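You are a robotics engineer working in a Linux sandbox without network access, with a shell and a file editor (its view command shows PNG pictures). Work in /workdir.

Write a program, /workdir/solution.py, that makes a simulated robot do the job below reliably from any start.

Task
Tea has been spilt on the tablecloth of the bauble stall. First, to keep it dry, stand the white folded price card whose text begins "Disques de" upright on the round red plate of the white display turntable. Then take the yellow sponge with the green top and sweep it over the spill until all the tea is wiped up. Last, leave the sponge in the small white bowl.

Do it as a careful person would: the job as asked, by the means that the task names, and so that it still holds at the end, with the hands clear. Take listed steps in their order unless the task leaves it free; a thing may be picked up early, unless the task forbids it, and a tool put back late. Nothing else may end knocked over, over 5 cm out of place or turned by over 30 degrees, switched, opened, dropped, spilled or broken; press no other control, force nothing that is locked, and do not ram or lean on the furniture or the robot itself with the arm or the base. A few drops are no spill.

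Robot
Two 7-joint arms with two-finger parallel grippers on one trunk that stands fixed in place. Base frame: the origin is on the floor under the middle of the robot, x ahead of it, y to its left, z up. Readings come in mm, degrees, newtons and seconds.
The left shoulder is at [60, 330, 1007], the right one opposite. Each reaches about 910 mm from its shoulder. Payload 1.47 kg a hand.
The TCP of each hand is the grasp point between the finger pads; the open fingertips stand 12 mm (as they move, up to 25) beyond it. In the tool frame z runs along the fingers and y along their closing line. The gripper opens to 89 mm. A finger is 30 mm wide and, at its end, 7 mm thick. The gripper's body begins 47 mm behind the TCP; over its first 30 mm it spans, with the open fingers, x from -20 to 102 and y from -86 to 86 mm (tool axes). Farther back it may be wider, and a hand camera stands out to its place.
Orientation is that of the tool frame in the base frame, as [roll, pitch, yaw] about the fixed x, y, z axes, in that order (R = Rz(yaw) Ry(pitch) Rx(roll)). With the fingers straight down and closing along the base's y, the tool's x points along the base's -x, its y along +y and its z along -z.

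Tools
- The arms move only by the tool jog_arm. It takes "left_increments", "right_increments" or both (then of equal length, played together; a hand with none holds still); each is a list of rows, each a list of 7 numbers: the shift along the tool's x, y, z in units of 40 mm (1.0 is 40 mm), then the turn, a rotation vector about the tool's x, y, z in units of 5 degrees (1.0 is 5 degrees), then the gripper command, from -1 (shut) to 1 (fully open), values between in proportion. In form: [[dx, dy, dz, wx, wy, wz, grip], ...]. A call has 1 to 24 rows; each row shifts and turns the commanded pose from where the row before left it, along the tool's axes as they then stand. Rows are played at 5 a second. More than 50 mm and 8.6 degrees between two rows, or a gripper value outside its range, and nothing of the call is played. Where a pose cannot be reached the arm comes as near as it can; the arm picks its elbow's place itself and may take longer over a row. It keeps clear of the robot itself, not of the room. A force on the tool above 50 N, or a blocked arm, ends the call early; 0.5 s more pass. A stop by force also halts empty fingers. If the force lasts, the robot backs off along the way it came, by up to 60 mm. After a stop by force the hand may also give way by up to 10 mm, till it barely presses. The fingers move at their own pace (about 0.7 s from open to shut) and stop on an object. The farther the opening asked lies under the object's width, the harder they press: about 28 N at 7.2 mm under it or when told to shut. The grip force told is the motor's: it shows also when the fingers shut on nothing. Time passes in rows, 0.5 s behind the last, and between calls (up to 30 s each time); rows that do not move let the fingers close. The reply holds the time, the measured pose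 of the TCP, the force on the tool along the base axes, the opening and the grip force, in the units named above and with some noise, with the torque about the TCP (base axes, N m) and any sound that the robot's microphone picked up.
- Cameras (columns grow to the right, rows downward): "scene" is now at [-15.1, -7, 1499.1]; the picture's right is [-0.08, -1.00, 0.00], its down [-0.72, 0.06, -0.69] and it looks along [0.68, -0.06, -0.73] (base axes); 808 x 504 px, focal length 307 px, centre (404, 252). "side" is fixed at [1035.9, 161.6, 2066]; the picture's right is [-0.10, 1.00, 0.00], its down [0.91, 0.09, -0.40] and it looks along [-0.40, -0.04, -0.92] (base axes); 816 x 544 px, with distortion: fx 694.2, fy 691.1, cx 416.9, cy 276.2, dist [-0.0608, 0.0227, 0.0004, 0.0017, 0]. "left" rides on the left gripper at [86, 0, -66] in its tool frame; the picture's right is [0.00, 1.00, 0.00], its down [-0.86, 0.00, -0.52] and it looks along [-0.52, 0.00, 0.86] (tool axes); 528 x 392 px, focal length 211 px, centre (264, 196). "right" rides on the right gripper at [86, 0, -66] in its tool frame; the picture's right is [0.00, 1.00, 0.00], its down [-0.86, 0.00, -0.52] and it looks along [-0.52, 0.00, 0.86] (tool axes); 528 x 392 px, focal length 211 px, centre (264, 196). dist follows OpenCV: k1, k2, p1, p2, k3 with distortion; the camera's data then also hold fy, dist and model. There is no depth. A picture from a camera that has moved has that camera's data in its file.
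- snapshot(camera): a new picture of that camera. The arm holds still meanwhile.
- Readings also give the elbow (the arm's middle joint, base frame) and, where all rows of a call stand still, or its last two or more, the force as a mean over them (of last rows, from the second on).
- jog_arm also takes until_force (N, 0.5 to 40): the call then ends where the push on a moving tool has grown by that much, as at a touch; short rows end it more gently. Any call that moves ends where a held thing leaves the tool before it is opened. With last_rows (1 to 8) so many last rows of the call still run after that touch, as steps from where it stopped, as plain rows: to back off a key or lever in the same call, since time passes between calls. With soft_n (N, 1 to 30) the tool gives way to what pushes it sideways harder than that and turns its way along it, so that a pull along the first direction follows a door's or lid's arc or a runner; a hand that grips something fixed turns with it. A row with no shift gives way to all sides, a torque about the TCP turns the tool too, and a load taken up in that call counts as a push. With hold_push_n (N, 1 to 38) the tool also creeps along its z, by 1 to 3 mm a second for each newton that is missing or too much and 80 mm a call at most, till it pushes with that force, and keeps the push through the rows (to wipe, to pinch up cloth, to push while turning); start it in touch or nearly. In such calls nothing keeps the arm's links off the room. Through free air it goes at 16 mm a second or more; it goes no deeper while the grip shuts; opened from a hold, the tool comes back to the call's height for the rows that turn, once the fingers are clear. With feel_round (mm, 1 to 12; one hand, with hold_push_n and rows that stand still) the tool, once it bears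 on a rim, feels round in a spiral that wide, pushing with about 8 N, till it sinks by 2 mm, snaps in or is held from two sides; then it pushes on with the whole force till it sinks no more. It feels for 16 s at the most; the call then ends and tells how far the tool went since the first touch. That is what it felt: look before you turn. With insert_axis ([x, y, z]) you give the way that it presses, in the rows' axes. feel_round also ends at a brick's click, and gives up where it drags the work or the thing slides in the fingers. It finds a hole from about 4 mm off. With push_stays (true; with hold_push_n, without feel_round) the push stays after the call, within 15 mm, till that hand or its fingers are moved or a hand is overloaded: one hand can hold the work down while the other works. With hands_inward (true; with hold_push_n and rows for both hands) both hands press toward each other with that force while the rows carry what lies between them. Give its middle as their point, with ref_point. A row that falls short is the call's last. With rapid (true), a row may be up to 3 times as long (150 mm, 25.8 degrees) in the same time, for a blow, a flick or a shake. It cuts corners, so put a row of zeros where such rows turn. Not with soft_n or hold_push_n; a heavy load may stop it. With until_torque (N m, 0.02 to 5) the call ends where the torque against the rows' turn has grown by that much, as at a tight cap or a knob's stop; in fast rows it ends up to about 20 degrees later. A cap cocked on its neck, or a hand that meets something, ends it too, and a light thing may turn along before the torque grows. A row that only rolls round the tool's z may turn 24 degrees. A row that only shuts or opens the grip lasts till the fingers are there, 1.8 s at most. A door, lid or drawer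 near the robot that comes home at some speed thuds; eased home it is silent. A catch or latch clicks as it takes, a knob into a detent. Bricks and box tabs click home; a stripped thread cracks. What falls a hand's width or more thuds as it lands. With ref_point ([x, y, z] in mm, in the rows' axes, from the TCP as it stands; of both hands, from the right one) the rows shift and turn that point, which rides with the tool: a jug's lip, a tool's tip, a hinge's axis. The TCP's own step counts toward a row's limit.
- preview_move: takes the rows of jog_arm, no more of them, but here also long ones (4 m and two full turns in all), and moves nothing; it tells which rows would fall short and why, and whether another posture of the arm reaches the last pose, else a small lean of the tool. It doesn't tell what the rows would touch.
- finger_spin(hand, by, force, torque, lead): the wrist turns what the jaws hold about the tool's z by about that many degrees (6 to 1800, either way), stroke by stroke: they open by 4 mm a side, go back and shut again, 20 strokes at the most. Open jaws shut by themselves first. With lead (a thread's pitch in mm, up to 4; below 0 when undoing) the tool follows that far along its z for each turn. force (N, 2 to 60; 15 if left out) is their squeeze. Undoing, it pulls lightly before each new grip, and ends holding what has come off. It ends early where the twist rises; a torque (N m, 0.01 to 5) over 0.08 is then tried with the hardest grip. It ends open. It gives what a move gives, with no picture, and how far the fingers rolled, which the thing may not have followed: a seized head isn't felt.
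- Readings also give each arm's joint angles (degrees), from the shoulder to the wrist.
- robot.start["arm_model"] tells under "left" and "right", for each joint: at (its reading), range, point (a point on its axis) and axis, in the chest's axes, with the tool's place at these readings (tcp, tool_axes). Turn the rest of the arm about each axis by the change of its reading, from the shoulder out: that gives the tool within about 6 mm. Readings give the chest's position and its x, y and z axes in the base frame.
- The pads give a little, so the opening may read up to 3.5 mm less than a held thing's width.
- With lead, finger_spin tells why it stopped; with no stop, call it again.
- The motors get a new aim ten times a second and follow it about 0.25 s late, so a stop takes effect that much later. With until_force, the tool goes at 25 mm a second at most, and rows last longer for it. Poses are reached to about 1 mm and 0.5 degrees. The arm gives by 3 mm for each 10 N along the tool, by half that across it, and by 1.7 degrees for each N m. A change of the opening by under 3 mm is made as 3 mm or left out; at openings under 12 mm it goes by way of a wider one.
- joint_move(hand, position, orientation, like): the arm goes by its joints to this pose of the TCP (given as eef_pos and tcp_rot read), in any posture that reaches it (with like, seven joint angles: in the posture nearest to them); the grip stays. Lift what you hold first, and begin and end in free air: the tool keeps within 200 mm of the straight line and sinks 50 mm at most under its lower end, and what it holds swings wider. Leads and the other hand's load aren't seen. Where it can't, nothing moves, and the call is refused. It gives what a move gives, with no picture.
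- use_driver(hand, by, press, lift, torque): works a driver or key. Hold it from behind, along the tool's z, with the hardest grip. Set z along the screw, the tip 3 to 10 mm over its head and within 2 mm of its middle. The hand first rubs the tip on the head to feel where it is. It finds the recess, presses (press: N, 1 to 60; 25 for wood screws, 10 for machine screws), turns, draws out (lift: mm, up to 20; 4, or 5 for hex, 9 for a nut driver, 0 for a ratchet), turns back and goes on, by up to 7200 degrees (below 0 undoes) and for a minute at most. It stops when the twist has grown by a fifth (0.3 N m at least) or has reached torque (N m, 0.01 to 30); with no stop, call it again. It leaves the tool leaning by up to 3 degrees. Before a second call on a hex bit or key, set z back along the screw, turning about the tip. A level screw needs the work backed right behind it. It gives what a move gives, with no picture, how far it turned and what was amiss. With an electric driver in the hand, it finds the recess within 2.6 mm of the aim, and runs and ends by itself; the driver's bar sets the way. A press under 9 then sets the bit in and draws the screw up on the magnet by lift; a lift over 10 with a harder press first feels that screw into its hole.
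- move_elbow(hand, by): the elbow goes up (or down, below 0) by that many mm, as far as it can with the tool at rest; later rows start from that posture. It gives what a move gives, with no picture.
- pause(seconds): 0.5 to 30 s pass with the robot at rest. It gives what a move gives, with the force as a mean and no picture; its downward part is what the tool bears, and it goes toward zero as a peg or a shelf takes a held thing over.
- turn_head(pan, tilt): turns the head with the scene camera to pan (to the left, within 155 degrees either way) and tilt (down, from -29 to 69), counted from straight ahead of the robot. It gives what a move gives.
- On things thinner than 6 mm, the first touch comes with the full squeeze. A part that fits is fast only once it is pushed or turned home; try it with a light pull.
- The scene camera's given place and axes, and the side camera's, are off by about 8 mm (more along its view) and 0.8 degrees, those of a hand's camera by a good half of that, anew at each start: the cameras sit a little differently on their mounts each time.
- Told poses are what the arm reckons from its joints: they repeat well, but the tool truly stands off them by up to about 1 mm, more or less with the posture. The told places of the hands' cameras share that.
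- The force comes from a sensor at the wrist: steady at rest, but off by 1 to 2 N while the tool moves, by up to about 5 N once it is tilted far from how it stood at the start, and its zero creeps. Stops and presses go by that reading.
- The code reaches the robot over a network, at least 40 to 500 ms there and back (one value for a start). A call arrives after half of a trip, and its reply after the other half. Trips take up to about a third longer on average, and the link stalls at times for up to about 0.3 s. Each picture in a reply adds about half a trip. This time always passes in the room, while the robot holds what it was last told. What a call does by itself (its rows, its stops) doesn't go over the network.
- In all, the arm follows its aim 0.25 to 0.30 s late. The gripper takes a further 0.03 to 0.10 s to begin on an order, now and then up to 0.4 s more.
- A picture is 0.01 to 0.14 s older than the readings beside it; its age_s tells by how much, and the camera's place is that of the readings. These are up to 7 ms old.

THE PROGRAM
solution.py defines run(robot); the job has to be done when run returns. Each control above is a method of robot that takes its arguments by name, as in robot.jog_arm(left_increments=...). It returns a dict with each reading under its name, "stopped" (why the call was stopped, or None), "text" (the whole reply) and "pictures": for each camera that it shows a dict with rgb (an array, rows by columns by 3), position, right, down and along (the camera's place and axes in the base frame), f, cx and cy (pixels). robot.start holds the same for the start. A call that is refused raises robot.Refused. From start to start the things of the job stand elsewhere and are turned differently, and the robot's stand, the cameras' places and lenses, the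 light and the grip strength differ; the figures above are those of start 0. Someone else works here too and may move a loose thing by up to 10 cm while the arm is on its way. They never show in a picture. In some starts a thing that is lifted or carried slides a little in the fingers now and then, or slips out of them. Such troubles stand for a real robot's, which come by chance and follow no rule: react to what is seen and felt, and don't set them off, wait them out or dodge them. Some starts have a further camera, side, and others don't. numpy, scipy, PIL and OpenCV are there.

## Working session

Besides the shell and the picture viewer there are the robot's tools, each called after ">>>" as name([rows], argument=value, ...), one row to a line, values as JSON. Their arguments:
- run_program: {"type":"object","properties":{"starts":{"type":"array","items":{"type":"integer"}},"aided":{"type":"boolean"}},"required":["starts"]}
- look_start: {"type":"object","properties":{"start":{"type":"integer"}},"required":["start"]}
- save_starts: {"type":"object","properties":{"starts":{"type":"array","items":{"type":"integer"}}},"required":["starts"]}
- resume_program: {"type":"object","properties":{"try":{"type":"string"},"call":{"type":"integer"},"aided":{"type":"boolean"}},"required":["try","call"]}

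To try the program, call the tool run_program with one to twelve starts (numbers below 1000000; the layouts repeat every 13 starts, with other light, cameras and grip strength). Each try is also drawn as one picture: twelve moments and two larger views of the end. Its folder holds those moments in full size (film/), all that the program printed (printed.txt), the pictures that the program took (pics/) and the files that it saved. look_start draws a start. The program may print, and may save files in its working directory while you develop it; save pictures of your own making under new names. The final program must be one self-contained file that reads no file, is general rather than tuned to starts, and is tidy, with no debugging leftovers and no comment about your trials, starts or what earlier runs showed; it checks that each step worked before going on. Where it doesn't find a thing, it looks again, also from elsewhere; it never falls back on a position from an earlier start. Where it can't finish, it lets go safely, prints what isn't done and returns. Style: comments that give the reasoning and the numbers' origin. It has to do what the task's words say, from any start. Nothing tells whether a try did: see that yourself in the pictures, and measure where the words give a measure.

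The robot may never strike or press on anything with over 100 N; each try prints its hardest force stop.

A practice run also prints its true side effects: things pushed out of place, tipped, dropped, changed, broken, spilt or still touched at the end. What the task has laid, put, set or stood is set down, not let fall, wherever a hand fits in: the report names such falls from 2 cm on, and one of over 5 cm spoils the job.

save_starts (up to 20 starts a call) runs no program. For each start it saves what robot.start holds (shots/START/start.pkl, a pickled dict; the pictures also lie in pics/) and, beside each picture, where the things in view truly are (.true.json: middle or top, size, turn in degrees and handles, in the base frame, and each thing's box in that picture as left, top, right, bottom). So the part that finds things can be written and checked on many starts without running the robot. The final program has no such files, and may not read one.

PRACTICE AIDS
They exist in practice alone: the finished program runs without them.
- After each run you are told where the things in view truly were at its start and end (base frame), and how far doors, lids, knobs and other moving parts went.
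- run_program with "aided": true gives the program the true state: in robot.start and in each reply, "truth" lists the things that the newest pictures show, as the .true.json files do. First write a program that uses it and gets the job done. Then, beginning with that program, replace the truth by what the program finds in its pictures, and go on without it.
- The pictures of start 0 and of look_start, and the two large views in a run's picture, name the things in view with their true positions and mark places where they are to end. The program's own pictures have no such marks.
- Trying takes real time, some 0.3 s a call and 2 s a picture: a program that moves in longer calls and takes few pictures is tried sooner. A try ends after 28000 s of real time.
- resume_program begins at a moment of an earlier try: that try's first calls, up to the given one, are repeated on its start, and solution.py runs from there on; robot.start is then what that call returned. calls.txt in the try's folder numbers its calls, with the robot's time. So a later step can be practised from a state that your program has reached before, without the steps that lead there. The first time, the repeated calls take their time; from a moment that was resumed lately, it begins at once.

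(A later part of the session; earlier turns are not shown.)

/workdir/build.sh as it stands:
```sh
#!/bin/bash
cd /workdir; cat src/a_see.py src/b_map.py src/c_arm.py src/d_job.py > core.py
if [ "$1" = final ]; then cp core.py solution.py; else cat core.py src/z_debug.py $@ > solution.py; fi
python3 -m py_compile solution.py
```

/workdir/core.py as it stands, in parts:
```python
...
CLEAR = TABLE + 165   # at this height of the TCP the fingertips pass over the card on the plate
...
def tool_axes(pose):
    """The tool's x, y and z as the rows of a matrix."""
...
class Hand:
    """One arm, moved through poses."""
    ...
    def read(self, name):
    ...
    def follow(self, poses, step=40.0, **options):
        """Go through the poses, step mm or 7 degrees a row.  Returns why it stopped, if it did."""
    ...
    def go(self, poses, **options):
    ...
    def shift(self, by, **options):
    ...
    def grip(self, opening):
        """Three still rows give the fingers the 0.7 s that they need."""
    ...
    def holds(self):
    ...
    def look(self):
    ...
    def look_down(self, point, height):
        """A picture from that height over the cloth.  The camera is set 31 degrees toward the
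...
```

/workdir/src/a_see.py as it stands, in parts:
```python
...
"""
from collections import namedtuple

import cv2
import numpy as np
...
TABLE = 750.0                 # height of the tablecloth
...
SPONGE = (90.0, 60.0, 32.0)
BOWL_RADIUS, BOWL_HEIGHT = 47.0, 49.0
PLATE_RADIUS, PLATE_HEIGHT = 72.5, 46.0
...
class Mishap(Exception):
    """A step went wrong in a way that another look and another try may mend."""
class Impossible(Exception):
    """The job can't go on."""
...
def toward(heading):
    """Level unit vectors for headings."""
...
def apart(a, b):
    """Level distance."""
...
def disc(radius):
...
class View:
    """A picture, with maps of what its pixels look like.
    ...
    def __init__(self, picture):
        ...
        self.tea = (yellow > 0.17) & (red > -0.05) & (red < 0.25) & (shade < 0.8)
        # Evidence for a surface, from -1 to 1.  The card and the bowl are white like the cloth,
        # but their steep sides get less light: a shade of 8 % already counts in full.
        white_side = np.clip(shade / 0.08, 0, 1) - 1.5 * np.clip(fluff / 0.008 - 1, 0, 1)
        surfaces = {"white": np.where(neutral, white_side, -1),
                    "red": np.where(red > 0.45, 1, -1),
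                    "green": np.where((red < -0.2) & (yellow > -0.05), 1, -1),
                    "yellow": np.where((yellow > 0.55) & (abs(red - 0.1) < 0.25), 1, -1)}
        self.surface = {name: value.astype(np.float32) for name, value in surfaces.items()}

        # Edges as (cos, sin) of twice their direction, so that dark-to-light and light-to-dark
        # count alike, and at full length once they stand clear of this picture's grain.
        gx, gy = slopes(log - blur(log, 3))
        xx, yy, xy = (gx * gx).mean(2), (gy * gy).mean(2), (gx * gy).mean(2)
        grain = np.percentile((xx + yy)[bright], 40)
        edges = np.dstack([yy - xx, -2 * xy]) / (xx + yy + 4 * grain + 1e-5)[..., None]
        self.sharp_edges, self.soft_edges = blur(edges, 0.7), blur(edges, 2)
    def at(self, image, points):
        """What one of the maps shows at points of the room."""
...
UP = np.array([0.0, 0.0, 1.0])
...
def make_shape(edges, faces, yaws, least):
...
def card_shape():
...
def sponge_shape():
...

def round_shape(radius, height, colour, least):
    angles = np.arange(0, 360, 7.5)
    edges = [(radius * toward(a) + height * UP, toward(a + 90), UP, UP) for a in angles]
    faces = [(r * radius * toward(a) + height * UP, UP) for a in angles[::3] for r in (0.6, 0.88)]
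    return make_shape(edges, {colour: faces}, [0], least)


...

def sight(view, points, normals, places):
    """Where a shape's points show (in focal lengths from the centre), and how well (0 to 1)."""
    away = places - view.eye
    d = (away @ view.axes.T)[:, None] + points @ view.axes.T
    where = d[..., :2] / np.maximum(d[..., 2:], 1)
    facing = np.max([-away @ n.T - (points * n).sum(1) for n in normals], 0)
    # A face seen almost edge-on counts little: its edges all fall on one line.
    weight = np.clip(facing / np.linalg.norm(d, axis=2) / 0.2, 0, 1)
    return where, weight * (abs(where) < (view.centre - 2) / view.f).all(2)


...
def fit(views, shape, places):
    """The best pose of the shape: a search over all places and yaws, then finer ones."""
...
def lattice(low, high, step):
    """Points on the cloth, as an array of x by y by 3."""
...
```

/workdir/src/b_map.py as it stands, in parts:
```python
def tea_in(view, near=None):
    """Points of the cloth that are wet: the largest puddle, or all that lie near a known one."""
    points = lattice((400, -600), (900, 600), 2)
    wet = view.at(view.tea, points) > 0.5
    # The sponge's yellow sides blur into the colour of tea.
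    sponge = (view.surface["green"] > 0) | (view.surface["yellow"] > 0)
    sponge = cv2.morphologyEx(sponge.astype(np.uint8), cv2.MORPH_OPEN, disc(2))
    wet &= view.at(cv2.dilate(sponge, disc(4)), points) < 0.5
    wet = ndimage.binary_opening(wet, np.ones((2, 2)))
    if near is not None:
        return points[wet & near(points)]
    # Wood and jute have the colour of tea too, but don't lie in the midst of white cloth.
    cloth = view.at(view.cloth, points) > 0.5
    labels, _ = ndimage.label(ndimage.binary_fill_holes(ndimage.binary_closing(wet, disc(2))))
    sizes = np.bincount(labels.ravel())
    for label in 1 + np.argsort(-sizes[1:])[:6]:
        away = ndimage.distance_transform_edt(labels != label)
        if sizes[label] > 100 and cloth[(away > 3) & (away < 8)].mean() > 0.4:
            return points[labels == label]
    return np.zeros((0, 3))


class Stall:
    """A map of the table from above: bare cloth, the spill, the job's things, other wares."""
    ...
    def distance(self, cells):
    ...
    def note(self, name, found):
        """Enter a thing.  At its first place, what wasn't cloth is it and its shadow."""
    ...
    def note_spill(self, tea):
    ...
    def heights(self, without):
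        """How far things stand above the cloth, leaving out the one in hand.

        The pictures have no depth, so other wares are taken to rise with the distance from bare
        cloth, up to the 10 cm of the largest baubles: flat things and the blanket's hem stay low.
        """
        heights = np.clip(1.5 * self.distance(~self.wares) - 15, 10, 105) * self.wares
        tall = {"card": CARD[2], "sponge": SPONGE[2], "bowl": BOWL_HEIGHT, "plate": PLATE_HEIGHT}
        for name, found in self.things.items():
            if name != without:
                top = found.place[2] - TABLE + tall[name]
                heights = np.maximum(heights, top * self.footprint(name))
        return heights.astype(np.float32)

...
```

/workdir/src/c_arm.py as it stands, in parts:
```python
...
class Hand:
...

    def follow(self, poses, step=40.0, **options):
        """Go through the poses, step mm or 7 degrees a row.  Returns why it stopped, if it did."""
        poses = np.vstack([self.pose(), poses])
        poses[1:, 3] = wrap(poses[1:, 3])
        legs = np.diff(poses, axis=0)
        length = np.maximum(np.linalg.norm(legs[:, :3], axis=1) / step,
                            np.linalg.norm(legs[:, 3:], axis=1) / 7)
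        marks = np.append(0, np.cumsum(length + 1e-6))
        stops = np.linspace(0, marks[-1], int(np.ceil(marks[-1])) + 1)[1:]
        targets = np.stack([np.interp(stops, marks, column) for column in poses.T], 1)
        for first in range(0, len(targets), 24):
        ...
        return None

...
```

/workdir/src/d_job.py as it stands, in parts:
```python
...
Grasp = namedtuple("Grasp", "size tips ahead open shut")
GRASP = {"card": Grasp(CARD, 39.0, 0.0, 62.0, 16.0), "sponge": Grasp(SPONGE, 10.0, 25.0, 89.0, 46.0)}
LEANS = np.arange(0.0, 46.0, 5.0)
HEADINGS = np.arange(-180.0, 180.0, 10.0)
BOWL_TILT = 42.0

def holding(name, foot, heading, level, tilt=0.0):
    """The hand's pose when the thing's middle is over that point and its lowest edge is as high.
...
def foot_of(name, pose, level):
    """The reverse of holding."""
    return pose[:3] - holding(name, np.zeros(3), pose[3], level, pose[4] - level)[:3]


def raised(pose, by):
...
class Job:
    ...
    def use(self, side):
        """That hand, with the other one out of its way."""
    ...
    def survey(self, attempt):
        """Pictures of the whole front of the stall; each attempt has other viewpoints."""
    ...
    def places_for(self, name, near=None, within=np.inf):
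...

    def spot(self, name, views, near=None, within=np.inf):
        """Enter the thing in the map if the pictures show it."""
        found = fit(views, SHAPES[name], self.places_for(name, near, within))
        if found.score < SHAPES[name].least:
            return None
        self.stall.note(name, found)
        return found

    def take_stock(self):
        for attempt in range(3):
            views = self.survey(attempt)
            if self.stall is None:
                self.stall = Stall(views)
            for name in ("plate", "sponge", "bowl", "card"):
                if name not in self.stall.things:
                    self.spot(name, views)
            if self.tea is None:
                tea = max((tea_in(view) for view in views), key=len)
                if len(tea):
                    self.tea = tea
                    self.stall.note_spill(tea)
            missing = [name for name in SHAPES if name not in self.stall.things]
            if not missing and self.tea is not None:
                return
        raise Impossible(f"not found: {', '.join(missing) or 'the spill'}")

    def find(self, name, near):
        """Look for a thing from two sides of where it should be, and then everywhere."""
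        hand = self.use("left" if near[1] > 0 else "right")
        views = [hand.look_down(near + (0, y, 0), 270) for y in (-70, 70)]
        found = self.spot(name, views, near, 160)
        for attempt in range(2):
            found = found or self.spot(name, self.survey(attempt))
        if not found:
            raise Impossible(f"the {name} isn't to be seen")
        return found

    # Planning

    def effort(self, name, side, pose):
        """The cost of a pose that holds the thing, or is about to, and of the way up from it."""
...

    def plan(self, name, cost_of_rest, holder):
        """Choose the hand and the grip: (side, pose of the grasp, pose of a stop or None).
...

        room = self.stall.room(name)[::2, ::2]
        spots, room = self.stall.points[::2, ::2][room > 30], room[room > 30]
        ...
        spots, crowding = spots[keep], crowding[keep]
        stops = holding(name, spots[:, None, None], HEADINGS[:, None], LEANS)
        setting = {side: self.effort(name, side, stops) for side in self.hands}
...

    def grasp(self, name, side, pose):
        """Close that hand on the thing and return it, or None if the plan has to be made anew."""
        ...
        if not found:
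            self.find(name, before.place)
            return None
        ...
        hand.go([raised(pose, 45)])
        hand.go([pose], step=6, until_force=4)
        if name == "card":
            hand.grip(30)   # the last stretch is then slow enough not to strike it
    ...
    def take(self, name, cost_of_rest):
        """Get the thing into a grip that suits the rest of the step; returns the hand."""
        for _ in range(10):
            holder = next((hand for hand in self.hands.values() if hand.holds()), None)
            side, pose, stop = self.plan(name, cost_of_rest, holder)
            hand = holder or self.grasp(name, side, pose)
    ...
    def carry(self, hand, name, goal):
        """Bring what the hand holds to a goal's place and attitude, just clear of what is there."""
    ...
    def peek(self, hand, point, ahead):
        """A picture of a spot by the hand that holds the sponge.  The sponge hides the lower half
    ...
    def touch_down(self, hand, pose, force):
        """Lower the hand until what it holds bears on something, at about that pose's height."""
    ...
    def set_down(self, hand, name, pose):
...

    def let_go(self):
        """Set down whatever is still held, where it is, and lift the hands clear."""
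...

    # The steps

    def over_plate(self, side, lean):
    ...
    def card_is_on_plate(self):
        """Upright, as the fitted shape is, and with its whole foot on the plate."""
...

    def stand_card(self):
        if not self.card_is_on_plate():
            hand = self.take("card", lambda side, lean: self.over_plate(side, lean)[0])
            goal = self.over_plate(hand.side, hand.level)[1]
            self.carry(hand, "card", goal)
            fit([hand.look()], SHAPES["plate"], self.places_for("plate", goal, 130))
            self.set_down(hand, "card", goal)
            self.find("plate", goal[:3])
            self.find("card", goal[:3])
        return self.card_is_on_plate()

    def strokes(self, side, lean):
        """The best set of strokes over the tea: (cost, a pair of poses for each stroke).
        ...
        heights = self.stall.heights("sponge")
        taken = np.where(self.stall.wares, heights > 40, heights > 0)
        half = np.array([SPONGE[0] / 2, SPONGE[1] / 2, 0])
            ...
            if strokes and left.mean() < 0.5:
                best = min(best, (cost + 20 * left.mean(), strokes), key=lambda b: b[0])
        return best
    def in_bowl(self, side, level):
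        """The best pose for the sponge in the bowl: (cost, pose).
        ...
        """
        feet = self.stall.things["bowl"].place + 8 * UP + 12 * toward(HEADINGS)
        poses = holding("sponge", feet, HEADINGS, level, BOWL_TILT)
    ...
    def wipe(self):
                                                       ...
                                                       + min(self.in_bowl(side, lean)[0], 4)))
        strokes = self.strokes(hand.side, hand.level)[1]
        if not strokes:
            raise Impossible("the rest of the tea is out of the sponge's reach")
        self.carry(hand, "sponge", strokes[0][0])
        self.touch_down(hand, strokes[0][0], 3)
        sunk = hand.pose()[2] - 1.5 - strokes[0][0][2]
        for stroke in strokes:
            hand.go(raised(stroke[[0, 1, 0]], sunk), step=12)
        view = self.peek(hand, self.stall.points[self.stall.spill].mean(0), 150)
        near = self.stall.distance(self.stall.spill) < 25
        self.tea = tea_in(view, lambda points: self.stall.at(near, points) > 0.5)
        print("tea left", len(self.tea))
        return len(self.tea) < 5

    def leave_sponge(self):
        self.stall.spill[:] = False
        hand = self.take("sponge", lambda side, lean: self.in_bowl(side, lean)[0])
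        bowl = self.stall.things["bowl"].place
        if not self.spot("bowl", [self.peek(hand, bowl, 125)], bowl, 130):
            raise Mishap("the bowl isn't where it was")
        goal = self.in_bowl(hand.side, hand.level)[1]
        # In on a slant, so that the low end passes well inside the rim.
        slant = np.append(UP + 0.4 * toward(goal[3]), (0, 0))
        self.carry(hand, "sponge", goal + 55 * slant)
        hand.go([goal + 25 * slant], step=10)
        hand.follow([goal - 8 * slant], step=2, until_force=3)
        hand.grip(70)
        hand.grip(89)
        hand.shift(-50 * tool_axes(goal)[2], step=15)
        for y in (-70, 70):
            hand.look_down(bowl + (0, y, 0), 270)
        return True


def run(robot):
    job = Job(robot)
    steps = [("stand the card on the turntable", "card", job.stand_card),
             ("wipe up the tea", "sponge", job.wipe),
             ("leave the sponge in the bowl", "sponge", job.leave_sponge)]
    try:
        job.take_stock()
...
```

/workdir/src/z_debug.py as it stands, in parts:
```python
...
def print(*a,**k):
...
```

```bash
cd /workdir && export OMP_NUM_THREADS=1 OPENBLAS_NUM_THREADS=1; python3 - <<'E'
import pickle
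print(pickle.load(open('shots/0/start.pkl','rb'))['arm_model']['right']['range'])
p='src/b_map.py'; s=open(p).read()
a=s.index("        The pictures have no depth"); b=s.index('        tall = {"card"')
s=s[:a]+'''        The pictures have no depth, so other wares are taken to rise with the distance from bare
        cloth: steeply to the 3 to 4 cm of the blanket, and on to the 10 cm of the largest baubles.
        """
        inward = self.distance(~self.wares)
        heights = np.minimum(3 * inward, np.minimum(25 + inward, 105))
'''+s[b:]
s=s.replace('''    sponge = (view.surface["green"] > 0) | (view.surface["yellow"] > 0)
    sponge = cv2.morphologyEx(sponge.astype(np.uint8), cv2.MORPH_OPEN, disc(2))
''','''    sponge = cv2.morphologyEx(np.uint8(view.surface["sponge"] > 0), cv2.MORPH_OPEN, disc(2))
''')
open(p,'w').write(s)

p='src/a_see.py'; s=open(p).read()
s=s.replace('''        self.surface = {name''','''        surfaces["sponge"] = np.maximum(surfaces["green"], surfaces["yellow"])
        self.surface = {name''')
a=s.index("def round_shape("); b=s.index("def sight(")
s=s[:a]+'''def round_shape(radius, height, colour, coloured_at, least):
    angles = np.arange(0, 360, 7.5)
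    edges = [(radius * toward(a) + height * UP, toward(a + 90), UP, UP) for a in angles]
    faces = [(r * toward(a) + height * UP, UP) for a in angles[::3] for r in coloured_at]
    return make_shape(edges, {colour: faces}, [0], least)


SHAPES = {"card": card_shape(),
          "sponge": sponge_shape(),
          "plate": round_shape(PLATE_RADIUS, PLATE_HEIGHT, "red", (44, 64), 0.6),
          "bowl": round_shape(BOWL_RADIUS, BOWL_HEIGHT, "white", (28, 41), 0.6),
          "filled bowl": round_shape(BOWL_RADIUS, BOWL_HEIGHT, "sponge", (6, 14), 0.6)}


'''+s[b:]
s=s.replace("BOWL_RADIUS, BOWL_HEIGHT = 47.0, 49.0","BOWL_RADIUS, BOWL_HEIGHT = 48.0, 49.0")
open(p,'w').write(s)

p='src/d_job.py'; s=open(p).read()
s=s.replace('Grasp(SPONGE, 10.0, 25.0, 89.0, 46.0)','Grasp(SPONGE, 10.0, 25.0, 78.0, 46.0)')
s=s.replace('''    return pose[:3] - holding(name, np.zeros(3), pose[3], level, pose[4] - level)[:3]''',
'''    from_origin = holding(name, np.zeros(3), pose[..., 3], level, pose[..., 4] - level)
    return (pose - from_origin)[..., :3]''')
a=s.index("    def spot(self"); b=s.index("    # Planning")
s=s[:a]+'''    def spot(self, name, views, near=None, within=np.inf):
        """Enter the thing in the map if the pictures show it."""
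        found = fit(views, SHAPES[name], self.places_for(name, near, within))
        if name == "sponge" and "bowl" in self.stall.things:
            places = self.places_for("bowl", self.stall.things["bowl"].place, 60)
            filled = fit(views, SHAPES["filled bowl"], places)
            if filled.score > max(found.score, SHAPES["filled bowl"].least):
                self.stall.note("bowl", filled)
                found = filled._replace(place=filled.place + BOWL_FLOOR * UP)
        if found.score < SHAPES[name].least:
            return None
        self.stall.note(name, found)
        return found

    def take_stock(self):
        for attempt in range(3):
            views = self.survey(attempt)
            if self.stall is None:
                self.stall = Stall(views)
            missing = [name for name in ("plate", "sponge", "bowl", "card")
                       if name not in self.stall.things and not self.spot(name, views)]
            if self.tea is None:
                tea = max((tea_in(view) for view in views), key=len)
                if len(tea):
                    self.tea = tea
                    self.stall.note_spill(tea)
            if not missing and self.tea is not None:
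                return
        raise Impossible(f"not found: {', '.join(missing) or 'the spill'}")

    def find(self, near, *names):
        """Look for things from two sides of where they should be, and then everywhere."""
        hand = self.use("left" if near[1] > 0 else "right")
        views = [hand.look_down(near + (0, y, 0), 270) for y in (-70, 70)]
        for name in names:
            if not (self.spot(name, views, near, 160)
                    or any(self.spot(name, self.survey(attempt)) for attempt in range(2))):
                raise Impossible(f"the {name} isn't to be seen standing anywhere")

'''+s[b:]

a=s.index("    def plan(self"); b=s.index("        stops = holding(")
old=s[a:b]
new=old[:old.index("        room = self.stall.room(name)")]+"        spots, crowding = self.free_spots(name, place)\n"
s=s[:a]+'''    def free_spots(self, name, near):
        """The 250 best spots for standing the thing on bare cloth, and their costs."""
        room = self.stall.room(name)[::2, ::2]
        spots, room = self.stall.points[::2, ::2][room > 0], room[room > 0]
        costs = (np.maximum(65 - room, 0) / 20) ** 2 + apart(spots, near) / 300
        best = np.argsort(costs)[:250]
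        return spots[best], costs[best]

'''+new+s[b:]
s=s.replace("self.find(name, before.place)","self.find(before.place, name)")
s=s.replace('''        hand.go([pose], step=6, until_force=4)
''','''        if hand.follow([pose], step=6, until_force=4):
            # A finger has landed on something.  If that is low, like the blanket's hem, a grip
            # from just above it still holds; the fingertips come forward by 6 mm as they close.
            if hand.pose()[2] > pose[2] + 10:
                raise Mishap(f"a finger landed on something beside the {name}")
            hand.shift(7 * UP)
''')
s=s.replace('''            holder = next((hand for hand in self.hands.values() if hand.holds()), None)
''','''            holder = self.holder()
''')
s=s.replace('''    def grasp(self, name, side, pose):''','''    def holder(self):
        return next((hand for hand in self.hands.values() if hand.holds()), None)

    def grasp(self, name, side, pose):''')
a=s.index("    def let_go(self):"); b=s.index("    # The steps")
s=s[:a]+'''    def put_aside(self, hand, name):
        """Stand what the hand holds on bare cloth near by."""
        spots, crowding = self.free_spots(name, hand.pose())
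        poses = holding(name, spots[:, None], HEADINGS, hand.level)
        costs = self.effort(name, hand.side, poses) + crowding[:, None]
        pose = poses.reshape(-1, 5)[costs.argmin()]
        self.carry(hand, name, pose)
        self.set_down(hand, name, pose)

    def free_hands(self, name):
        """Leave both hands empty, open and clear.  Returns where the lower one last was."""
        readings = self.robot.pause(seconds=0.5)
        for hand in self.hands.values():
            hand.readings = readings
        hand = min(self.hands.values(), key=lambda hand: hand.pose()[2])
        if hand.holds():
            try:
                self.put_aside(hand, name)
            except Mishap:
                if hand.holds():   # then it is set down right here, on whatever is there
                    hand.shift((TABLE + 25 - hand.pose()[2]) * UP, step=4, until_force=2)
        last = hand.pose()[:3]
        hand.grip(GRASP[name].open)
        hand.shift(max(CLEAR - last[2], 0) * UP, step=20)
        return last

    def persist(self, name, step):
        """Repeat a step until it tells that it worked."""
        lost = False
        for _ in range(15):
            try:
                if lost:
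                    self.find(self.free_hands(name), name)
                lost = False
                if step():
                    return
            except Mishap as mishap:
                print(f"Looking again: {mishap}"[:110])
                lost = True
        raise Impossible(f"too many mishaps with the {name}")

    def still_there(self, name, view, least):
        """Check in a picture, taken with a full hand, that a goal hasn't been moved."""
        before = self.stall.things[name].place
        found = fit([view], SHAPES[name], self.places_for(name, before, 130))
        if found.score < least:
            self.put_aside(self.holder(), "card" if name == "plate" else "sponge")
            self.find(before, name)
            return False
        self.stall.note(name, found)
        return apart(found.place, before) < 15

'''+s[b:]
a=s.index("    def stand_card(self):"); b=s.index("    def strokes(")
s=s[:a]+'''    def stand_card(self):
        if not self.card_is_on_plate():
            hand = self.take("card", lambda side, lean: self.over_plate(side, lean)[0])
            goal = self.over_plate(hand.side, hand.level)[1]
            self.carry(hand, "card", goal)
            if not self.still_there("plate", hand.look(), 0.4):   # the hand hides a third of it
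                return False
            self.set_down(hand, "card", goal)
            self.find(goal[:3], "plate", "card")
        return self.card_is_on_plate()

'''+s[b:]
s=s.replace("taken = np.where(self.stall.wares, heights > 40, heights > 0)","taken = heights > 15")
s=s.replace("best = min(best, (cost + 20 * left.mean(), strokes), key=lambda b: b[0])","best = min(best, (cost + 20 * left.mean(), np.array(strokes)), key=lambda b: b[0])")
s=s.replace("feet = self.stall.things[\"bowl\"].place + 8 * UP + 12 * toward(HEADINGS)","feet = self.stall.things[\"bowl\"].place + BOWL_FLOOR * UP + 12 * toward(HEADINGS)")
s=s.replace("BOWL_TILT = 42.0","BOWL_TILT, BOWL_FLOOR = 42.0, 8.0")
a=s.index("        strokes = self.strokes(hand.side, hand.level)[1]")
s=s[:a]+'''        strokes = self.strokes(hand.side, hand.level)[1]
        if not len(strokes):
            raise Impossible("the rest of the tea is out of the sponge's reach")
        # Down at the stroke's end that has the most room, then there and back along each stroke.
        room = np.minimum(self.stall.distance(self.stall.heights("sponge") > 0), self.stall.inland)
        room = self.stall.at(room, foot_of("sponge", strokes, hand.level))
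        first, end = np.unravel_index(room.argmax(), room.shape)
        strokes = strokes[np.argsort(abs(np.arange(len(strokes)) - first))]
        path = strokes[:, [end, 1 - end, end]].reshape(-1, 5)
        self.carry(hand, "sponge", path[0])
        self.touch_down(hand, path[0], 3)
        for pose in raised(path[1:], hand.pose()[2] - 1.5 - path[0, 2]):
            # The tea may reach the blanket; a stroke that meets it has gone as far as it can.
            hand.follow([pose], step=5, until_force=6)
            if not hand.holds():
                raise Mishap("the sponge slipped out of the fingers")
        view = self.peek(hand, self.stall.points[self.stall.spill].mean(0), 150)
        near = self.stall.distance(self.stall.spill) < 25
        self.tea = tea_in(view, lambda points: self.stall.at(near, points) > 0.5)
        print("tea left", len(self.tea))
        return len(self.tea) < 5

    def sponge_is_in_bowl(self):
        return self.stall.things["sponge"].place[2] == TABLE + BOWL_FLOOR

    def leave_sponge(self):
        self.stall.spill[:] = False
        if not self.sponge_is_in_bowl():
            hand = self.take("sponge", lambda side, lean: self.in_bowl(side, lean)[0])
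            view = self.peek(hand, self.stall.things["bowl"].place, 125)
            if not self.still_there("bowl", view, SHAPES["bowl"].least):
                return False
            goal = self.in_bowl(hand.side, hand.level)[1]
            # In on a slant, so that the low end passes well inside the rim.
            slant = np.append(UP + 0.4 * toward(goal[3]), (0, 0))
            self.carry(hand, "sponge", goal + 55 * slant)
            hand.go([goal + 30 * slant], step=10)
            stopped = hand.follow([goal - 12 * slant], step=2, until_force=3)
            if not (stopped and hand.holds() and hand.pose()[2] < goal[2] + 15):
                raise Mishap("the sponge didn't come to rest deep in the bowl")
            hand.grip(70)
            hand.grip(89)
            hand.shift(-50 * tool_axes(goal)[2], step=15)
            self.find(goal[:3], "sponge")
        return self.sponge_is_in_bowl()

    def check_card(self):
        self.find(self.stall.things["plate"].place, "plate", "card")
        return self.stand_card()


def run(robot):
    job = Job(robot)
    steps = [("stand the card on the turntable", "card", job.stand_card),
             ("wipe up the tea", "sponge", job.wipe),
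             ("leave the sponge in the bowl", "sponge", job.leave_sponge),
             ("see that the card still stands", "card", job.check_card)]
    try:
        job.take_stock()
        while steps:
            job.persist(*steps[0][1:])
            steps.pop(0)
        print("Done.")
    except (Impossible, Mishap, robot.Refused) as trouble:
        print(f"Stopped: {trouble}. Not done: {'; '.join(step[0] for step in steps)}.")
        with suppress(Mishap, robot.Refused):
            job.free_hands(steps[0][1])
'''
open(p,'w').write(s)
p='src/a_see.py'; s=open(p).read()
s=s.replace("from collections import namedtuple\n","from collections import namedtuple\nfrom contextlib import suppress\n")
open(p,'w').write(s)
E
./build.sh; cat > t9.py <<'E'
import pickle,numpy as np,core as S,glob
for f in sorted(glob.glob('runs/012*/log.pkl')):
    L=pickle.load(open(f,'rb'))
    for idx in ([len(L)-2,len(L)-1],[11,12],[0,1,2,3]):
        V=[S.View(L[i]['pic']) for i in idx]; c=np.array(L[idx[-1]]['truth']['sponge']['centre'])
        P=S.lattice(c[:2]-60,c[:2]+60,5).reshape(-1,3)
        print(f[5:15],idx,c,*[f"{k} {S.fit(V,S.SHAPES[k],P).score:.2f} {S.fit(V,S.SHAPES[k],P).place}" for k in('sponge','filled bowl')])
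E
python3 t9.py; grep -h "t1[0-9][0-9].*{'until_force': 3}" runs/012_start[04]/moves.txt | cut -c1-120; grep -B1 -A2 "until_force': 3" runs/012_start4/moves.txt | tail -4 | sed -E 's/c\[[^]]*\]y[-0-9.]*t[0-9]* //' | cut -c1-250
```

```text
[[-175.0, 175.0], [-116.0, 118.0], [-175.0, 175.0], [-3.0, 181.0], [-175.0, 175.0], [-95.0, 178.0], [-175.0, 175.0]]
012_start0 [14, 15] [578.   7. 800.] sponge 0.65 [576.  12. 750.] filled bowl 0.91 [568.5  20.5 750. ]
012_start0 [11, 12] [638.  20. 835.] sponge 0.43 [644.  -1. 750.] filled bowl 0.69 [651.   12.5 750. ]
012_start0 [0, 1, 2, 3] [730. 152. 766.] sponge 0.93 [725.  161.5 750. ] filled bowl 0.67 [714.5 166.  750. ]
012_start2 [28, 29] [617. 158. 800.] sponge 0.69 [618.5 156.5 750. ] filled bowl 0.89 [606.5 148.5 750. ]
012_start2 [11, 12] [ 542. -120.  766.] sponge 1.04 [ 543.5 -121.   750. ] filled bowl 0.62 [ 533. -116.  750.]
012_start2 [0, 1, 2, 3] [468. 103. 766.] sponge 0.96 [468.5 104.5 750. ] filled bowl 0.57 [471.5 109.  750. ]
012_start4 [14, 15] [623. 209. 800.] sponge 0.65 [620.5 212.  750. ] filled bowl 0.89 [612.5 202.5 750. ]
012_start4 [11, 12] [ 557. -223.  792.] sponge 0.69 [ 553. -226.  750.] filled bowl 0.76 [ 555. -217.  750.]
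012_start4 [0, 1, 2, 3] [585.  44. 766.] sponge 1.08 [586.   42.5 750. ] filled bowl 0.70 [583.  43. 750.]
56 t128.8 l 12 {'until_force': 3} [544.0,-164.5,791.7] [179.9,-19.8,-40.0] [-0.3,0.2,2.5] 47.6 4.7 q [10,56,47,86,-61,41
69 t165.8 l 18 {'until_force': 3} [579.3,11.4,827.6] [179.5,-62.1,-29.4] [-0.6,-0.2,2.3] 47.2 4.1 q [33,39,0,131,2,-53,0
49 t110.3 r 12 {'until_force': 3} [622.8,-134.9,790.5] [179.7,-10.0,20.3] [0.1,-0.2,2.1] 47.9 5.1 q [12,31,6,108,-6,30,3
62 t146.0 r 19 {'until_force': 3} [622.5,210.4,828.9] [179.8,-52.1,39.8] [0.5,0.0,2.0] 47.6 4.5 q [50,53,-5,87,15,-13,-7
61 t141.4 r 4  [630.5,217.5,855.1] [179.8,-52.0,40.3] [0.3,-0.3,-0.1] 47.6 4.0 q [50,52,-6,85,15,-9,-7]  s[630,217,817] b[614,200,774] p[612,540,796]
62 t146.0 r 19 {'until_force': 3} [622.5,210.4,828.9] [179.8,-52.1,39.8] [0.5,0.0,2.0] 47.6 4.5 q [50,53,-5,87,15,-13,-7] stopped in row 18 (right hand): the force on the tool changed by as mu s[622,210,794] b[614,200,774] p[612,540,796]
63 t147.7 r 3  [621.5,210.8,828.3] [179.8,-52.1,39.8] [0.3,-0.2,-0.1] 69.6 0.0 q [50,53,-5,88,15,-13,-7]  
64 t149.5 r 3  [621.6,210.9,828.4] [179.8,-52.1,39.8] [0.2,-0.2,-0.1] 88.5 0.0 q [50,53,-5,88,15,-13,-7]  
```

```bash
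cd /workdir && sed -i 's/"sponge", (6, 14), 0.6)/"sponge", (6, 14), 0.65)/' src/a_see.py && cat > x1.py <<'E'

def _exp(robot):
    h=Hand(robot,'right'); h.opening=46; h.level=10
    bowl=np.array([613.,200,750])
    for tilt,off,F in ((42,12,3),(34,14,3),(28,16,3),(34,14,7),(50,10,3)):
        goal=holding('sponge',bowl+8*UP+off*toward(40.),40.,10,tilt)
        slant = np.append(UP + 0.4 * toward(goal[3]), (0, 0))
        h.go([h.pose()+20*slant]); h.go([goal+40*slant],step=10)
        h.follow([goal-12*slant],step=2,until_force=F); h.look(); a=_TR['sponge']['centre']
        h.grip(72); h.look(); t=_TR['sponge']; c=np.array(t['corners'])
        print(tilt,off,F,a,t['centre'],t['top_z'],c[:,2],_TR['weighing bowl']['centre'],_TR['weighing bowl']['tilt'])
        bowl[:2]=_TR['weighing bowl']['centre'][:2]
        h.grip(46)
_run=_exp
E
./build.sh x1.py
```

```text
(no output)
```

>>> resume_program(try="012_start4", call=61, aided=true)

```text
start 4: the program ran to its end; ended at 200 s after 30 calls; force stops 0; side effects: sponge is still touched; picture: runs/014_start4/film.png
truly, at the start (base frame, mm): christmas disc price card middle [522.0, -217.0, 787.0], turned 3.0 degrees; turntable top [612.0, 540.0, 796.0], turned 4.0 degrees; sponge middle [585.0, 44.0, 766.0]; weighing bowl middle [614.0, 200.0, 774.0], turned 169.0 degrees; bauble middle [741.0, -47.0, 814.0], turned -27.0 degrees; bauble cap middle [757.0, -15.0, 823.0], turned -27.0 degrees; acrylic disc middle [644.0, -287.0, 751.0], turned -52.0 degrees; acrylic disc middle [567.0, -353.0, 751.0], turned -60.0 degrees; bauble middle [753.0, -223.0, 790.0], turned -33.0 degrees; bauble middle [770.0, -153.0, 787.0], turned -32.0 degrees; bauble cap middle [773.0, -193.0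, 797.0], turned -33.0 degrees; bauble cap middle [788.0, -123.0, 794.0], turned -32.0 degrees; wooden peg middle [463.0, -413.0, 746.0], turned -90.0 degrees; bauble middle [749.0, 70.0, 786.0], turned -25.0 degrees; turntable switch middle [611.0, 458.0, 767.0], slid to 0.0 (shut 0.0, open 14.0); bauble cap middle [776.0, -273.0, 795.0], turned -36.0 degrees
truly, at the end (base frame, mm): christmas disc price card middle [609.0, 538.0, 833.0], turned 20.0 degrees; turntable top [612.0, 540.0, 796.0], turned 4.0 degrees; sponge middle [630.0, 213.0, 807.0]; weighing bowl middle [613.0, 198.0, 774.0], turned 169.0 degrees; bauble cap middle [764.0, 101.0, 795.0], turned -25.0 degrees; bauble middle [749.0, 70.0, 786.0], turned -25.0 degrees; turntable switch middle [611.0, 458.0, 767.0], slid to 0.0 (shut 0.0, open 14.0); bauble cap middle [757.0, -15.0, 823.0], turned -27.0 degrees; bauble middle [903.0, 139.0, 789.0], turned -37.0 degrees; bauble middle [857.0, 43.0, 788.0], turned -51.0 degrees; bauble middle [741.0, -47.0, 814.0], turned -27.0 degrees; bauble cap middle [911.0, 124.0, 821.0], turned -37.0 degrees; bauble cap middle [885.0, 34.0, 809.0], turned -51.0 degrees; turntable plate middle [612.0, 540.0, 792.0], turned to -0.1 degrees (shut 0.0, open 360.0); bauble cap middle [860.0, -15.0, 810.0], turned -32.0 degrees; display turntable middle [612.0, 540.0, 768.0], turned 4.0 degrees
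truly, parts that move: turntable switch slides from 0 (shut) to 14 (open) mm: 0 at the start, 0 to 0 on the way, 0 at the end; turntable plate turns from 0 (shut) to 360 (open) degrees: 0 at the start, -0.1 to 0 on the way, -0.1 at the end; cash box key turns from 0 (shut) to 90 (open) degrees: 0 at the start, 0 to 0 on the way, 0 at the end; cash box lid turns from 0 (shut) to 105 (open) degrees: -0 at the start, -0 to -0 on the way, -0 at the end
42 12 3 [623.0, 208.0, 794.0] [624.0, 209.0, 799.0] 844.0 [823. 823. 775. 775.] [614.0, 200.0, 774.0] 0
34 14 3 [631.0, 214.0, 797.0] [625.0, 209.0, 800.0] 845.0 [825. 825. 774. 774.] [614.0, 200.0, 774.0] 0
28 16 3 [630.0, 212.0, 797.0] [625.0, 210.0, 800.0] 845.0 [825. 824. 774. 774.] [615.0, 200.0, 774.0] 0
34 14 7 [621.0, 205.0, 791.0] [623.0, 207.0, 799.0] 844.0 [824. 825. 773. 773.] [612.0, 198.0, 774.0] 0
Traceback (most recent call last):
  File "solution.py", line 1060, in run
    try: _run(_Spy(robot))
         ~~~~^^^^^^^^^^^^^
  File "solution.py", line 1070, in _exp
    h.go([h.pose()+20*slant]); h.go([goal+40*slant],step=10)
    ~~~~^^^^^^^^^^^^^^^^^^^^^
  File "solution.py", line 499, in go
    stopped = self.follow(poses, **options)
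  File "solution.py", line 495, in follow
    raise Mishap(f"the {self.side} arm fell short")
<run_path>.Mishap: the right arm fell short
```

```bash
cd /workdir && python3 - <<'E'
p='src/d_job.py'; s=open(p).read()
s=s.replace("BOWL_TILT, BOWL_FLOOR = 42.0, 8.0","BOWL_TILT, BOWL_FLOOR = 38.0, 8.0")
open(p,'w').write(s)
p='src/c_arm.py'; s=open(p).read()
s=s.replace("def follow(self, poses, step=40.0, **options):","def follow(self, poses, step=40.0, mend=True, **options):")
s=s.replace('''                raise Mishap(f"the {self.side} arm fell short")
''','''                # Rows count from the commanded pose, which a push leaves off the measured one.
                if mend and np.linalg.norm(self.read("force")) < 5:
                    return self.follow(targets[first + len(rows) - 1:], step, False, **options)
                raise Mishap(f"the {self.side} arm fell short")
''')
open(p,'w').write(s)
E
./build.sh
```

```text
(no output)
```

>>> run_program(starts=[1,2,3,11,12], aided=true)

```text
start 1: the program ran to its end; ended at 159 s after 67 calls; force stops 0; side effects: none; picture: runs/015_start1/film.png
truly, at the start (base frame, mm): christmas disc price card middle [516.0, -231.0, 787.0], turned -59.0 degrees; turntable top [638.0, 385.0, 796.0], turned 72.0 degrees; sponge middle [710.0, 200.0, 766.0]; weighing bowl middle [560.0, 200.0, 774.0], turned -90.0 degrees; acrylic disc middle [567.0, -353.0, 751.0], turned -60.0 degrees; acrylic disc middle [644.0, -287.0, 751.0], turned -52.0 degrees; bauble middle [741.0, -47.0, 814.0], turned -27.0 degrees; wooden peg middle [463.0, -413.0, 746.0], turned -90.0 degrees; bauble middle [753.0, -223.0, 790.0], turned -33.0 degrees; bauble cap middle [757.0, -15.0, 823.0], turned -27.0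 degrees; bauble cap middle [773.0, -193.0, 797.0], turned -33.0 degrees; bauble middle [770.0, -153.0, 787.0], turned -32.0 degrees; bauble cap middle [788.0, -123.0, 794.0], turned -32.0 degrees; turntable plate middle [638.0, 385.0, 792.0], turned to 0.0 degrees (shut 0.0, open 360.0); bauble middle [754.0, -303.0, 789.0], turned -36.0 degrees; bauble cap middle [776.0, -273.0, 795.0], turned -36.0 degrees
truly, at the end (base frame, mm): christmas disc price card middle [634.0, 379.0, 833.0], turned 0.0 degrees; turntable top [638.0, 385.0, 796.0], turned 72.0 degrees; sponge middle [573.0, 201.0, 801.0]; weighing bowl middle [560.0, 202.0, 774.0], turned -90.0 degrees; turntable plate middle [638.0, 385.0, 792.0], turned to 0.1 degrees (shut 0.0, open 360.0); display turntable middle [638.0, 385.0, 768.0], turned 72.0 degrees; turntable switch middle [714.0, 353.0, 767.0], slid to 0.0 (shut 0.0, open 14.0); eighteen euro price card middle [535.0, -548.0, 753.0], turned -86.0 degrees; bauble cap middle [643.0, -580.0, 830.0], turned -56.0 degrees; wooden peg middle [463.0, -413.0, 746.0], turned -90.0 degrees; bauble middle [629.0, -572.0, 797.0], turned -56.0 degrees; acrylic disc middle [600.0, -456.0, 751.0], turned -70.0 degrees; bauble cap middle [642.0, -695.0, 831.0], turned -64.0 degrees; speckled card stand middle [639.0, -560.0, 761.0], turned -89.0 degrees; bauble middle [630.0, -689.0, 797.0], turned -64.0 degrees; acrylic disc middle [567.0, -353.0, 751.0], turned -60.0 degrees
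truly, parts that move: turntable plate turns from 0 (shut) to 360 (open) degrees: 0 at the start, 0 to 0.1 on the way, 0.1 at the end; turntable switch slides from 0 (shut) to 14 (open) mm: 0 at the start, 0 to 0 on the way, 0 at the end
tea left 0
Done.

start 2: the program ran to its end; ended at 163 s after 71 calls; force stops 0; side effects: none; picture: runs/015_start2/film.png
truly, at the start (base frame, mm): christmas disc price card middle [461.0, -222.0, 787.0], turned -93.0 degrees; turntable top [514.0, 434.0, 796.0], turned -45.0 degrees; sponge middle [468.0, 103.0, 766.0]; weighing bowl middle [608.0, 152.0, 774.0], turned -112.0 degrees; bauble middle [691.0, -96.0, 814.0], turned -27.0 degrees; turntable switch middle [452.0, 381.0, 767.0], slid to 0.0 (shut 0.0, open 14.0); turntable plate middle [514.0, 434.0, 792.0], turned to 0.0 degrees (shut 0.0, open 360.0); bauble cap middle [707.0, -65.0, 823.0], turned -27.0 degrees; display turntable middle [514.0, 434.0, 768.0], turned -45.0 degrees; bauble middle [720.0, -203.0, 787.0], turned -32.0 degrees; bauble cap middle [723.0, -243.0, 797.0], turned -33.0 degrees; bauble cap middle [738.0, -173.0, 794.0], turned -32.0 degrees; bauble middle [703.0, -273.0, 790.0], turned -33.0 degrees; acrylic disc middle [594.0, -337.0, 751.0], turned -52.0 degrees; bauble middle [699.0, 20.0, 786.0], turned -25.0 degrees; bauble middle [768.0, -246.0, 787.0], turned -87.0 degrees
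truly, at the end (base frame, mm): christmas disc price card middle [518.0, 433.0, 833.0], turned 9.0 degrees; turntable top [514.0, 434.0, 796.0], turned -45.0 degrees; sponge middle [618.0, 160.0, 800.0]; weighing bowl middle [608.0, 152.0, 774.0], turned -112.0 degrees; turntable plate middle [514.0, 434.0, 792.0], turned to 0.0 degrees (shut 0.0, open 360.0); display turntable middle [514.0, 434.0, 768.0], turned -45.0 degrees; turntable switch middle [452.0, 381.0, 767.0], slid to 0.0 (shut 0.0, open 14.0); bauble cap middle [593.0, -629.0, 830.0], turned -56.0 degrees; wooden peg middle [413.0, -463.0, 746.0], turned -90.0 degrees; eighteen euro price card middle [485.0, -598.0, 753.0], turned -86.0 degrees; bauble middle [579.0, -622.0, 797.0], turned -56.0 degrees; acrylic disc middle [550.0, -506.0, 751.0], turned -70.0 degrees; acrylic disc middle [517.0, -403.0, 751.0], turned -60.0 degrees; speckled card stand middle [589.0, -610.0, 761.0], turned -89.0 degrees; bauble cap middle [699.0, -581.0, 831.0], turned -60.0 degrees; bauble middle [580.0, -738.0, 797.0], turned -64.0 degrees
truly, parts that move: turntable switch slides from 0 (shut) to 14 (open) mm: 0 at the start, 0 to 0 on the way, 0 at the end; turntable plate turns from 0 (shut) to 360 (open) degrees: 0 at the start, -0.1 to 0 on the way, 0 at the end
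tea left 0
Done.

start 3: the program ran to its end; ended at 241 s after 112 calls; force stops 0; side effects: none; picture: runs/015_start3/film.png
truly, at the start (base frame, mm): christmas disc price card middle [524.0, -343.0, 787.0], turned -47.0 degrees; turntable top [588.0, 273.0, 796.0], turned 117.0 degrees; sponge middle [615.0, -33.0, 766.0]; weighing bowl middle [655.0, 100.0, 774.0], turned -96.0 degrees; turntable plate middle [588.0, 273.0, 792.0], turned to 0.0 degrees (shut 0.0, open 360.0); acrylic disc middle [567.0, -453.0, 751.0], turned -60.0 degrees; acrylic disc middle [644.0, -387.0, 751.0], turned -52.0 degrees; display turntable middle [588.0, 273.0, 768.0], turned 117.0 degrees; wooden peg middle [463.0, -513.0, 746.0], turned -90.0 degrees; bauble middle [753.0, -323.0, 790.0], turned -33.0 degrees; bauble middle [741.0, -147.0, 814.0], turned -27.0 degrees; bauble cap middle [773.0, -293.0, 797.0], turned -33.0 degrees; bauble middle [770.0, -253.0, 787.0], turned -32.0 degrees; bauble middle [754.0, -403.0, 789.0], turned -36.0 degrees; bauble cap middle [776.0, -373.0, 795.0], turned -36.0 degrees; acrylic disc middle [669.0, -491.0, 751.0], turned -62.0 degrees
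truly, at the end (base frame, mm): christmas disc price card middle [587.0, 276.0, 833.0], turned -10.0 degrees; turntable top [588.0, 273.0, 796.0], turned 117.0 degrees; sponge middle [665.0, 109.0, 799.0]; weighing bowl middle [655.0, 100.0, 774.0], turned -96.0 degrees; turntable plate middle [588.0, 273.0, 792.0], turned to 0.3 degrees (shut 0.0, open 360.0); display turntable middle [588.0, 273.0, 768.0], turned 117.0 degrees; turntable switch middle [664.0, 304.0, 767.0], slid to 0.0 (shut 0.0, open 14.0); wooden peg middle [463.0, -513.0, 746.0], turned -90.0 degrees; eighteen euro price card middle [535.0, -648.0, 753.0], turned -86.0 degrees; acrylic disc middle [567.0, -453.0, 751.0], turned -60.0 degrees; acrylic disc middle [600.0, -556.0, 751.0], turned -70.0 degrees; bauble cap middle [643.0, -680.0, 830.0], turned -56.0 degrees; bauble middle [629.0, -672.0, 797.0], turned -56.0 degrees; speckled card stand middle [639.0, -660.0, 761.0], turned -89.0 degrees; acrylic disc middle [669.0, -491.0, 751.0], turned -62.0 degrees; acrylic disc middle [644.0, -387.0, 751.0], turned -52.0 degrees
truly, parts that move: turntable plate turns from 0 (shut) to 360 (open) degrees: 0 at the start, 0 to 0.3 on the way, 0.3 at the end; turntable switch slides from 0 (shut) to 14 (open) mm: 0 at the start, 0 to 0 on the way, 0 at the end
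Looking again: stopped in row 12 (right hand): the held thing left the tool; the commanded pose is now the mea
tea left 0
Done.

start 11: the program ran to its end; ended at 215 s after 121 calls; force stops 0; side effects: none; picture: runs/015_start11/film.png
truly, at the start (base frame, mm): christmas disc price card middle [558.0, -246.0, 787.0], turned 161.0 degrees; turntable top [619.0, 379.0, 796.0], turned 158.0 degrees; sponge middle [531.0, -2.0, 766.0]; weighing bowl middle [640.0, 167.0, 774.0], turned 57.0 degrees; turntable plate middle [619.0, 379.0, 792.0], turned to 0.0 degrees (shut 0.0, open 360.0); display turntable middle [619.0, 379.0, 768.0], turned 158.0 degrees; acrylic disc middle [567.0, -403.0, 751.0], turned -60.0 degrees; acrylic disc middle [644.0, -337.0, 751.0], turned -52.0 degrees; wooden peg middle [463.0, -463.0, 746.0], turned -90.0 degrees; bauble middle [741.0, -97.0, 814.0], turned -27.0 degrees; bauble cap middle [757.0, -65.0, 823.0], turned -27.0 degrees; bauble middle [753.0, -273.0, 790.0], turned -33.0 degrees; bauble cap middle [773.0, -243.0, 797.0], turned -33.0 degrees; bauble middle [770.0, -203.0, 787.0], turned -32.0 degrees; bauble cap middle [764.0, 51.0, 795.0], turned -25.0 degrees
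truly, at the end (base frame, mm): christmas disc price card middle [620.0, 378.0, 833.0], turned 180.0 degrees; turntable top [619.0, 379.0, 796.0], turned 158.0 degrees; sponge middle [645.0, 170.0, 799.0]; weighing bowl middle [636.0, 162.0, 774.0], turned 57.0 degrees; turntable plate middle [619.0, 379.0, 792.0], turned to 0.3 degrees (shut 0.0, open 360.0); display turntable middle [619.0, 379.0, 768.0], turned 158.0 degrees; turntable switch middle [657.0, 452.0, 767.0], slid to 0.0 (shut 0.0, open 14.0); wooden peg middle [463.0, -463.0, 746.0], turned -90.0 degrees; eighteen euro price card middle [535.0, -598.0, 753.0], turned -86.0 degrees; bauble cap middle [643.0, -630.0, 830.0], turned -56.0 degrees; bauble middle [629.0, -622.0, 797.0], turned -56.0 degrees; acrylic disc middle [600.0, -506.0, 751.0], turned -70.0 degrees; acrylic disc middle [567.0, -403.0, 751.0], turned -60.0 degrees; speckled card stand middle [639.0, -610.0, 761.0], turned -89.0 degrees; bauble cap middle [642.0, -745.0, 831.0], turned -64.0 degrees; bauble middle [630.0, -739.0, 797.0], turned -64.0 degrees
truly, parts that move: turntable plate turns from 0 (shut) to 360 (open) degrees: 0 at the start, 0 to 0.3 on the way, 0.3 at the end; turntable switch slides from 0 (shut) to 14 (open) mm: 0 at the start, 0 to 0 on the way, 0 at the end; cash box key turns from 0 (shut) to 90 (open) degrees: 0 at the start, 0 to 0 on the way, 0 at the end; cash box lid turns from 0 (shut) to 105 (open) degrees: -0 at the start, -0 to -0 on the way, -0 at the end
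Looking again: stopped in row 24 (left hand): the held thing left the tool; the commanded pose is now the meas
Looking again: the card slipped out of the fingers
Looking again: stopped in row 4 (left hand): the held thing left the tool; the commanded pose is now the measu
tea left 0
Done.

start 12: the program ran to its end; ended at 405 s after 184 calls; force stops 0; side effects: none; picture: runs/015_start12/film.png
truly, at the start (base frame, mm): christmas disc price card middle [511.0, -295.0, 787.0], turned 92.0 degrees; turntable top [565.0, 547.0, 796.0], turned -152.0 degrees; sponge middle [500.0, 33.0, 766.0]; weighing bowl middle [485.0, 305.0, 774.0], turned 176.0 degrees; bauble middle [691.0, -97.0, 814.0], turned -27.0 degrees; bauble cap middle [707.0, -65.0, 823.0], turned -27.0 degrees; turntable plate middle [565.0, 547.0, 792.0], turned to 0.0 degrees (shut 0.0, open 360.0); bauble middle [699.0, 20.0, 786.0], turned -25.0 degrees; display turntable middle [565.0, 547.0, 768.0], turned -152.0 degrees; bauble cap middle [714.0, 51.0, 795.0], turned -25.0 degrees; bauble cap middle [738.0, -173.0, 794.0], turned -32.0 degrees; bauble middle [720.0, -203.0, 787.0], turned -32.0 degrees; bauble cap middle [723.0, -243.0, 797.0], turned -33.0 degrees; bauble middle [703.0, -273.0, 790.0], turned -33.0 degrees; bauble middle [792.0, -95.0, 801.0], turned -32.0 degrees; acrylic disc middle [594.0, -337.0, 751.0], turned -52.0 degrees
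truly, at the end (base frame, mm): christmas disc price card middle [568.0, 549.0, 833.0], turned -160.0 degrees; turntable top [565.0, 547.0, 796.0], turned -152.0 degrees; sponge middle [496.0, 312.0, 801.0]; weighing bowl middle [488.0, 302.0, 774.0], turned 171.0 degrees; turntable plate middle [565.0, 547.0, 792.0], turned to -0.3 degrees (shut 0.0, open 360.0); turntable switch middle [533.0, 622.0, 767.0], slid to 0.0 (shut 0.0, open 14.0); display turntable middle [565.0, 547.0, 768.0], turned -152.0 degrees; bauble cap middle [593.0, -630.0, 830.0], turned -56.0 degrees; wooden peg middle [413.0, -463.0, 746.0], turned -90.0 degrees; eighteen euro price card middle [485.0, -598.0, 753.0], turned -86.0 degrees; bauble middle [579.0, -622.0, 797.0], turned -56.0 degrees; cash box key middle [721.0, 727.0, 790.0], turned to 0.0 degrees (shut 0.0, open 90.0); acrylic disc middle [550.0, -506.0, 751.0], turned -70.0 degrees; acrylic disc middle [517.0, -403.0, 751.0], turned -60.0 degrees; speckled card stand middle [589.0, -610.0, 761.0], turned -89.0 degrees; bauble cap middle [592.0, -745.0, 831.0], turned -64.0 degrees
truly, parts that move: turntable plate turns from 0 (shut) to 360 (open) degrees: 0 at the start, -0.3 to 0 on the way, -0.3 at the end; cash box key turns from 0 (shut) to 90 (open) degrees: 0 at the start, 0 to 0 on the way, 0 at the end; turntable switch slides from 0 (shut) to 14 (open) mm: 0 at the start, 0 to 0 on the way, 0 at the end; cash box lid turns from 0 (shut) to 105 (open) degrees: -0 at the start, -0 to -0 on the way, -0 at the end
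Looking again: stopped in row 22 (left hand): the held thing left the tool; the commanded pose is now the meas
Looking again: stopped in row 9 (left hand): the held thing left the tool; the commanded pose is now the measu
tea left 0
Done.
```

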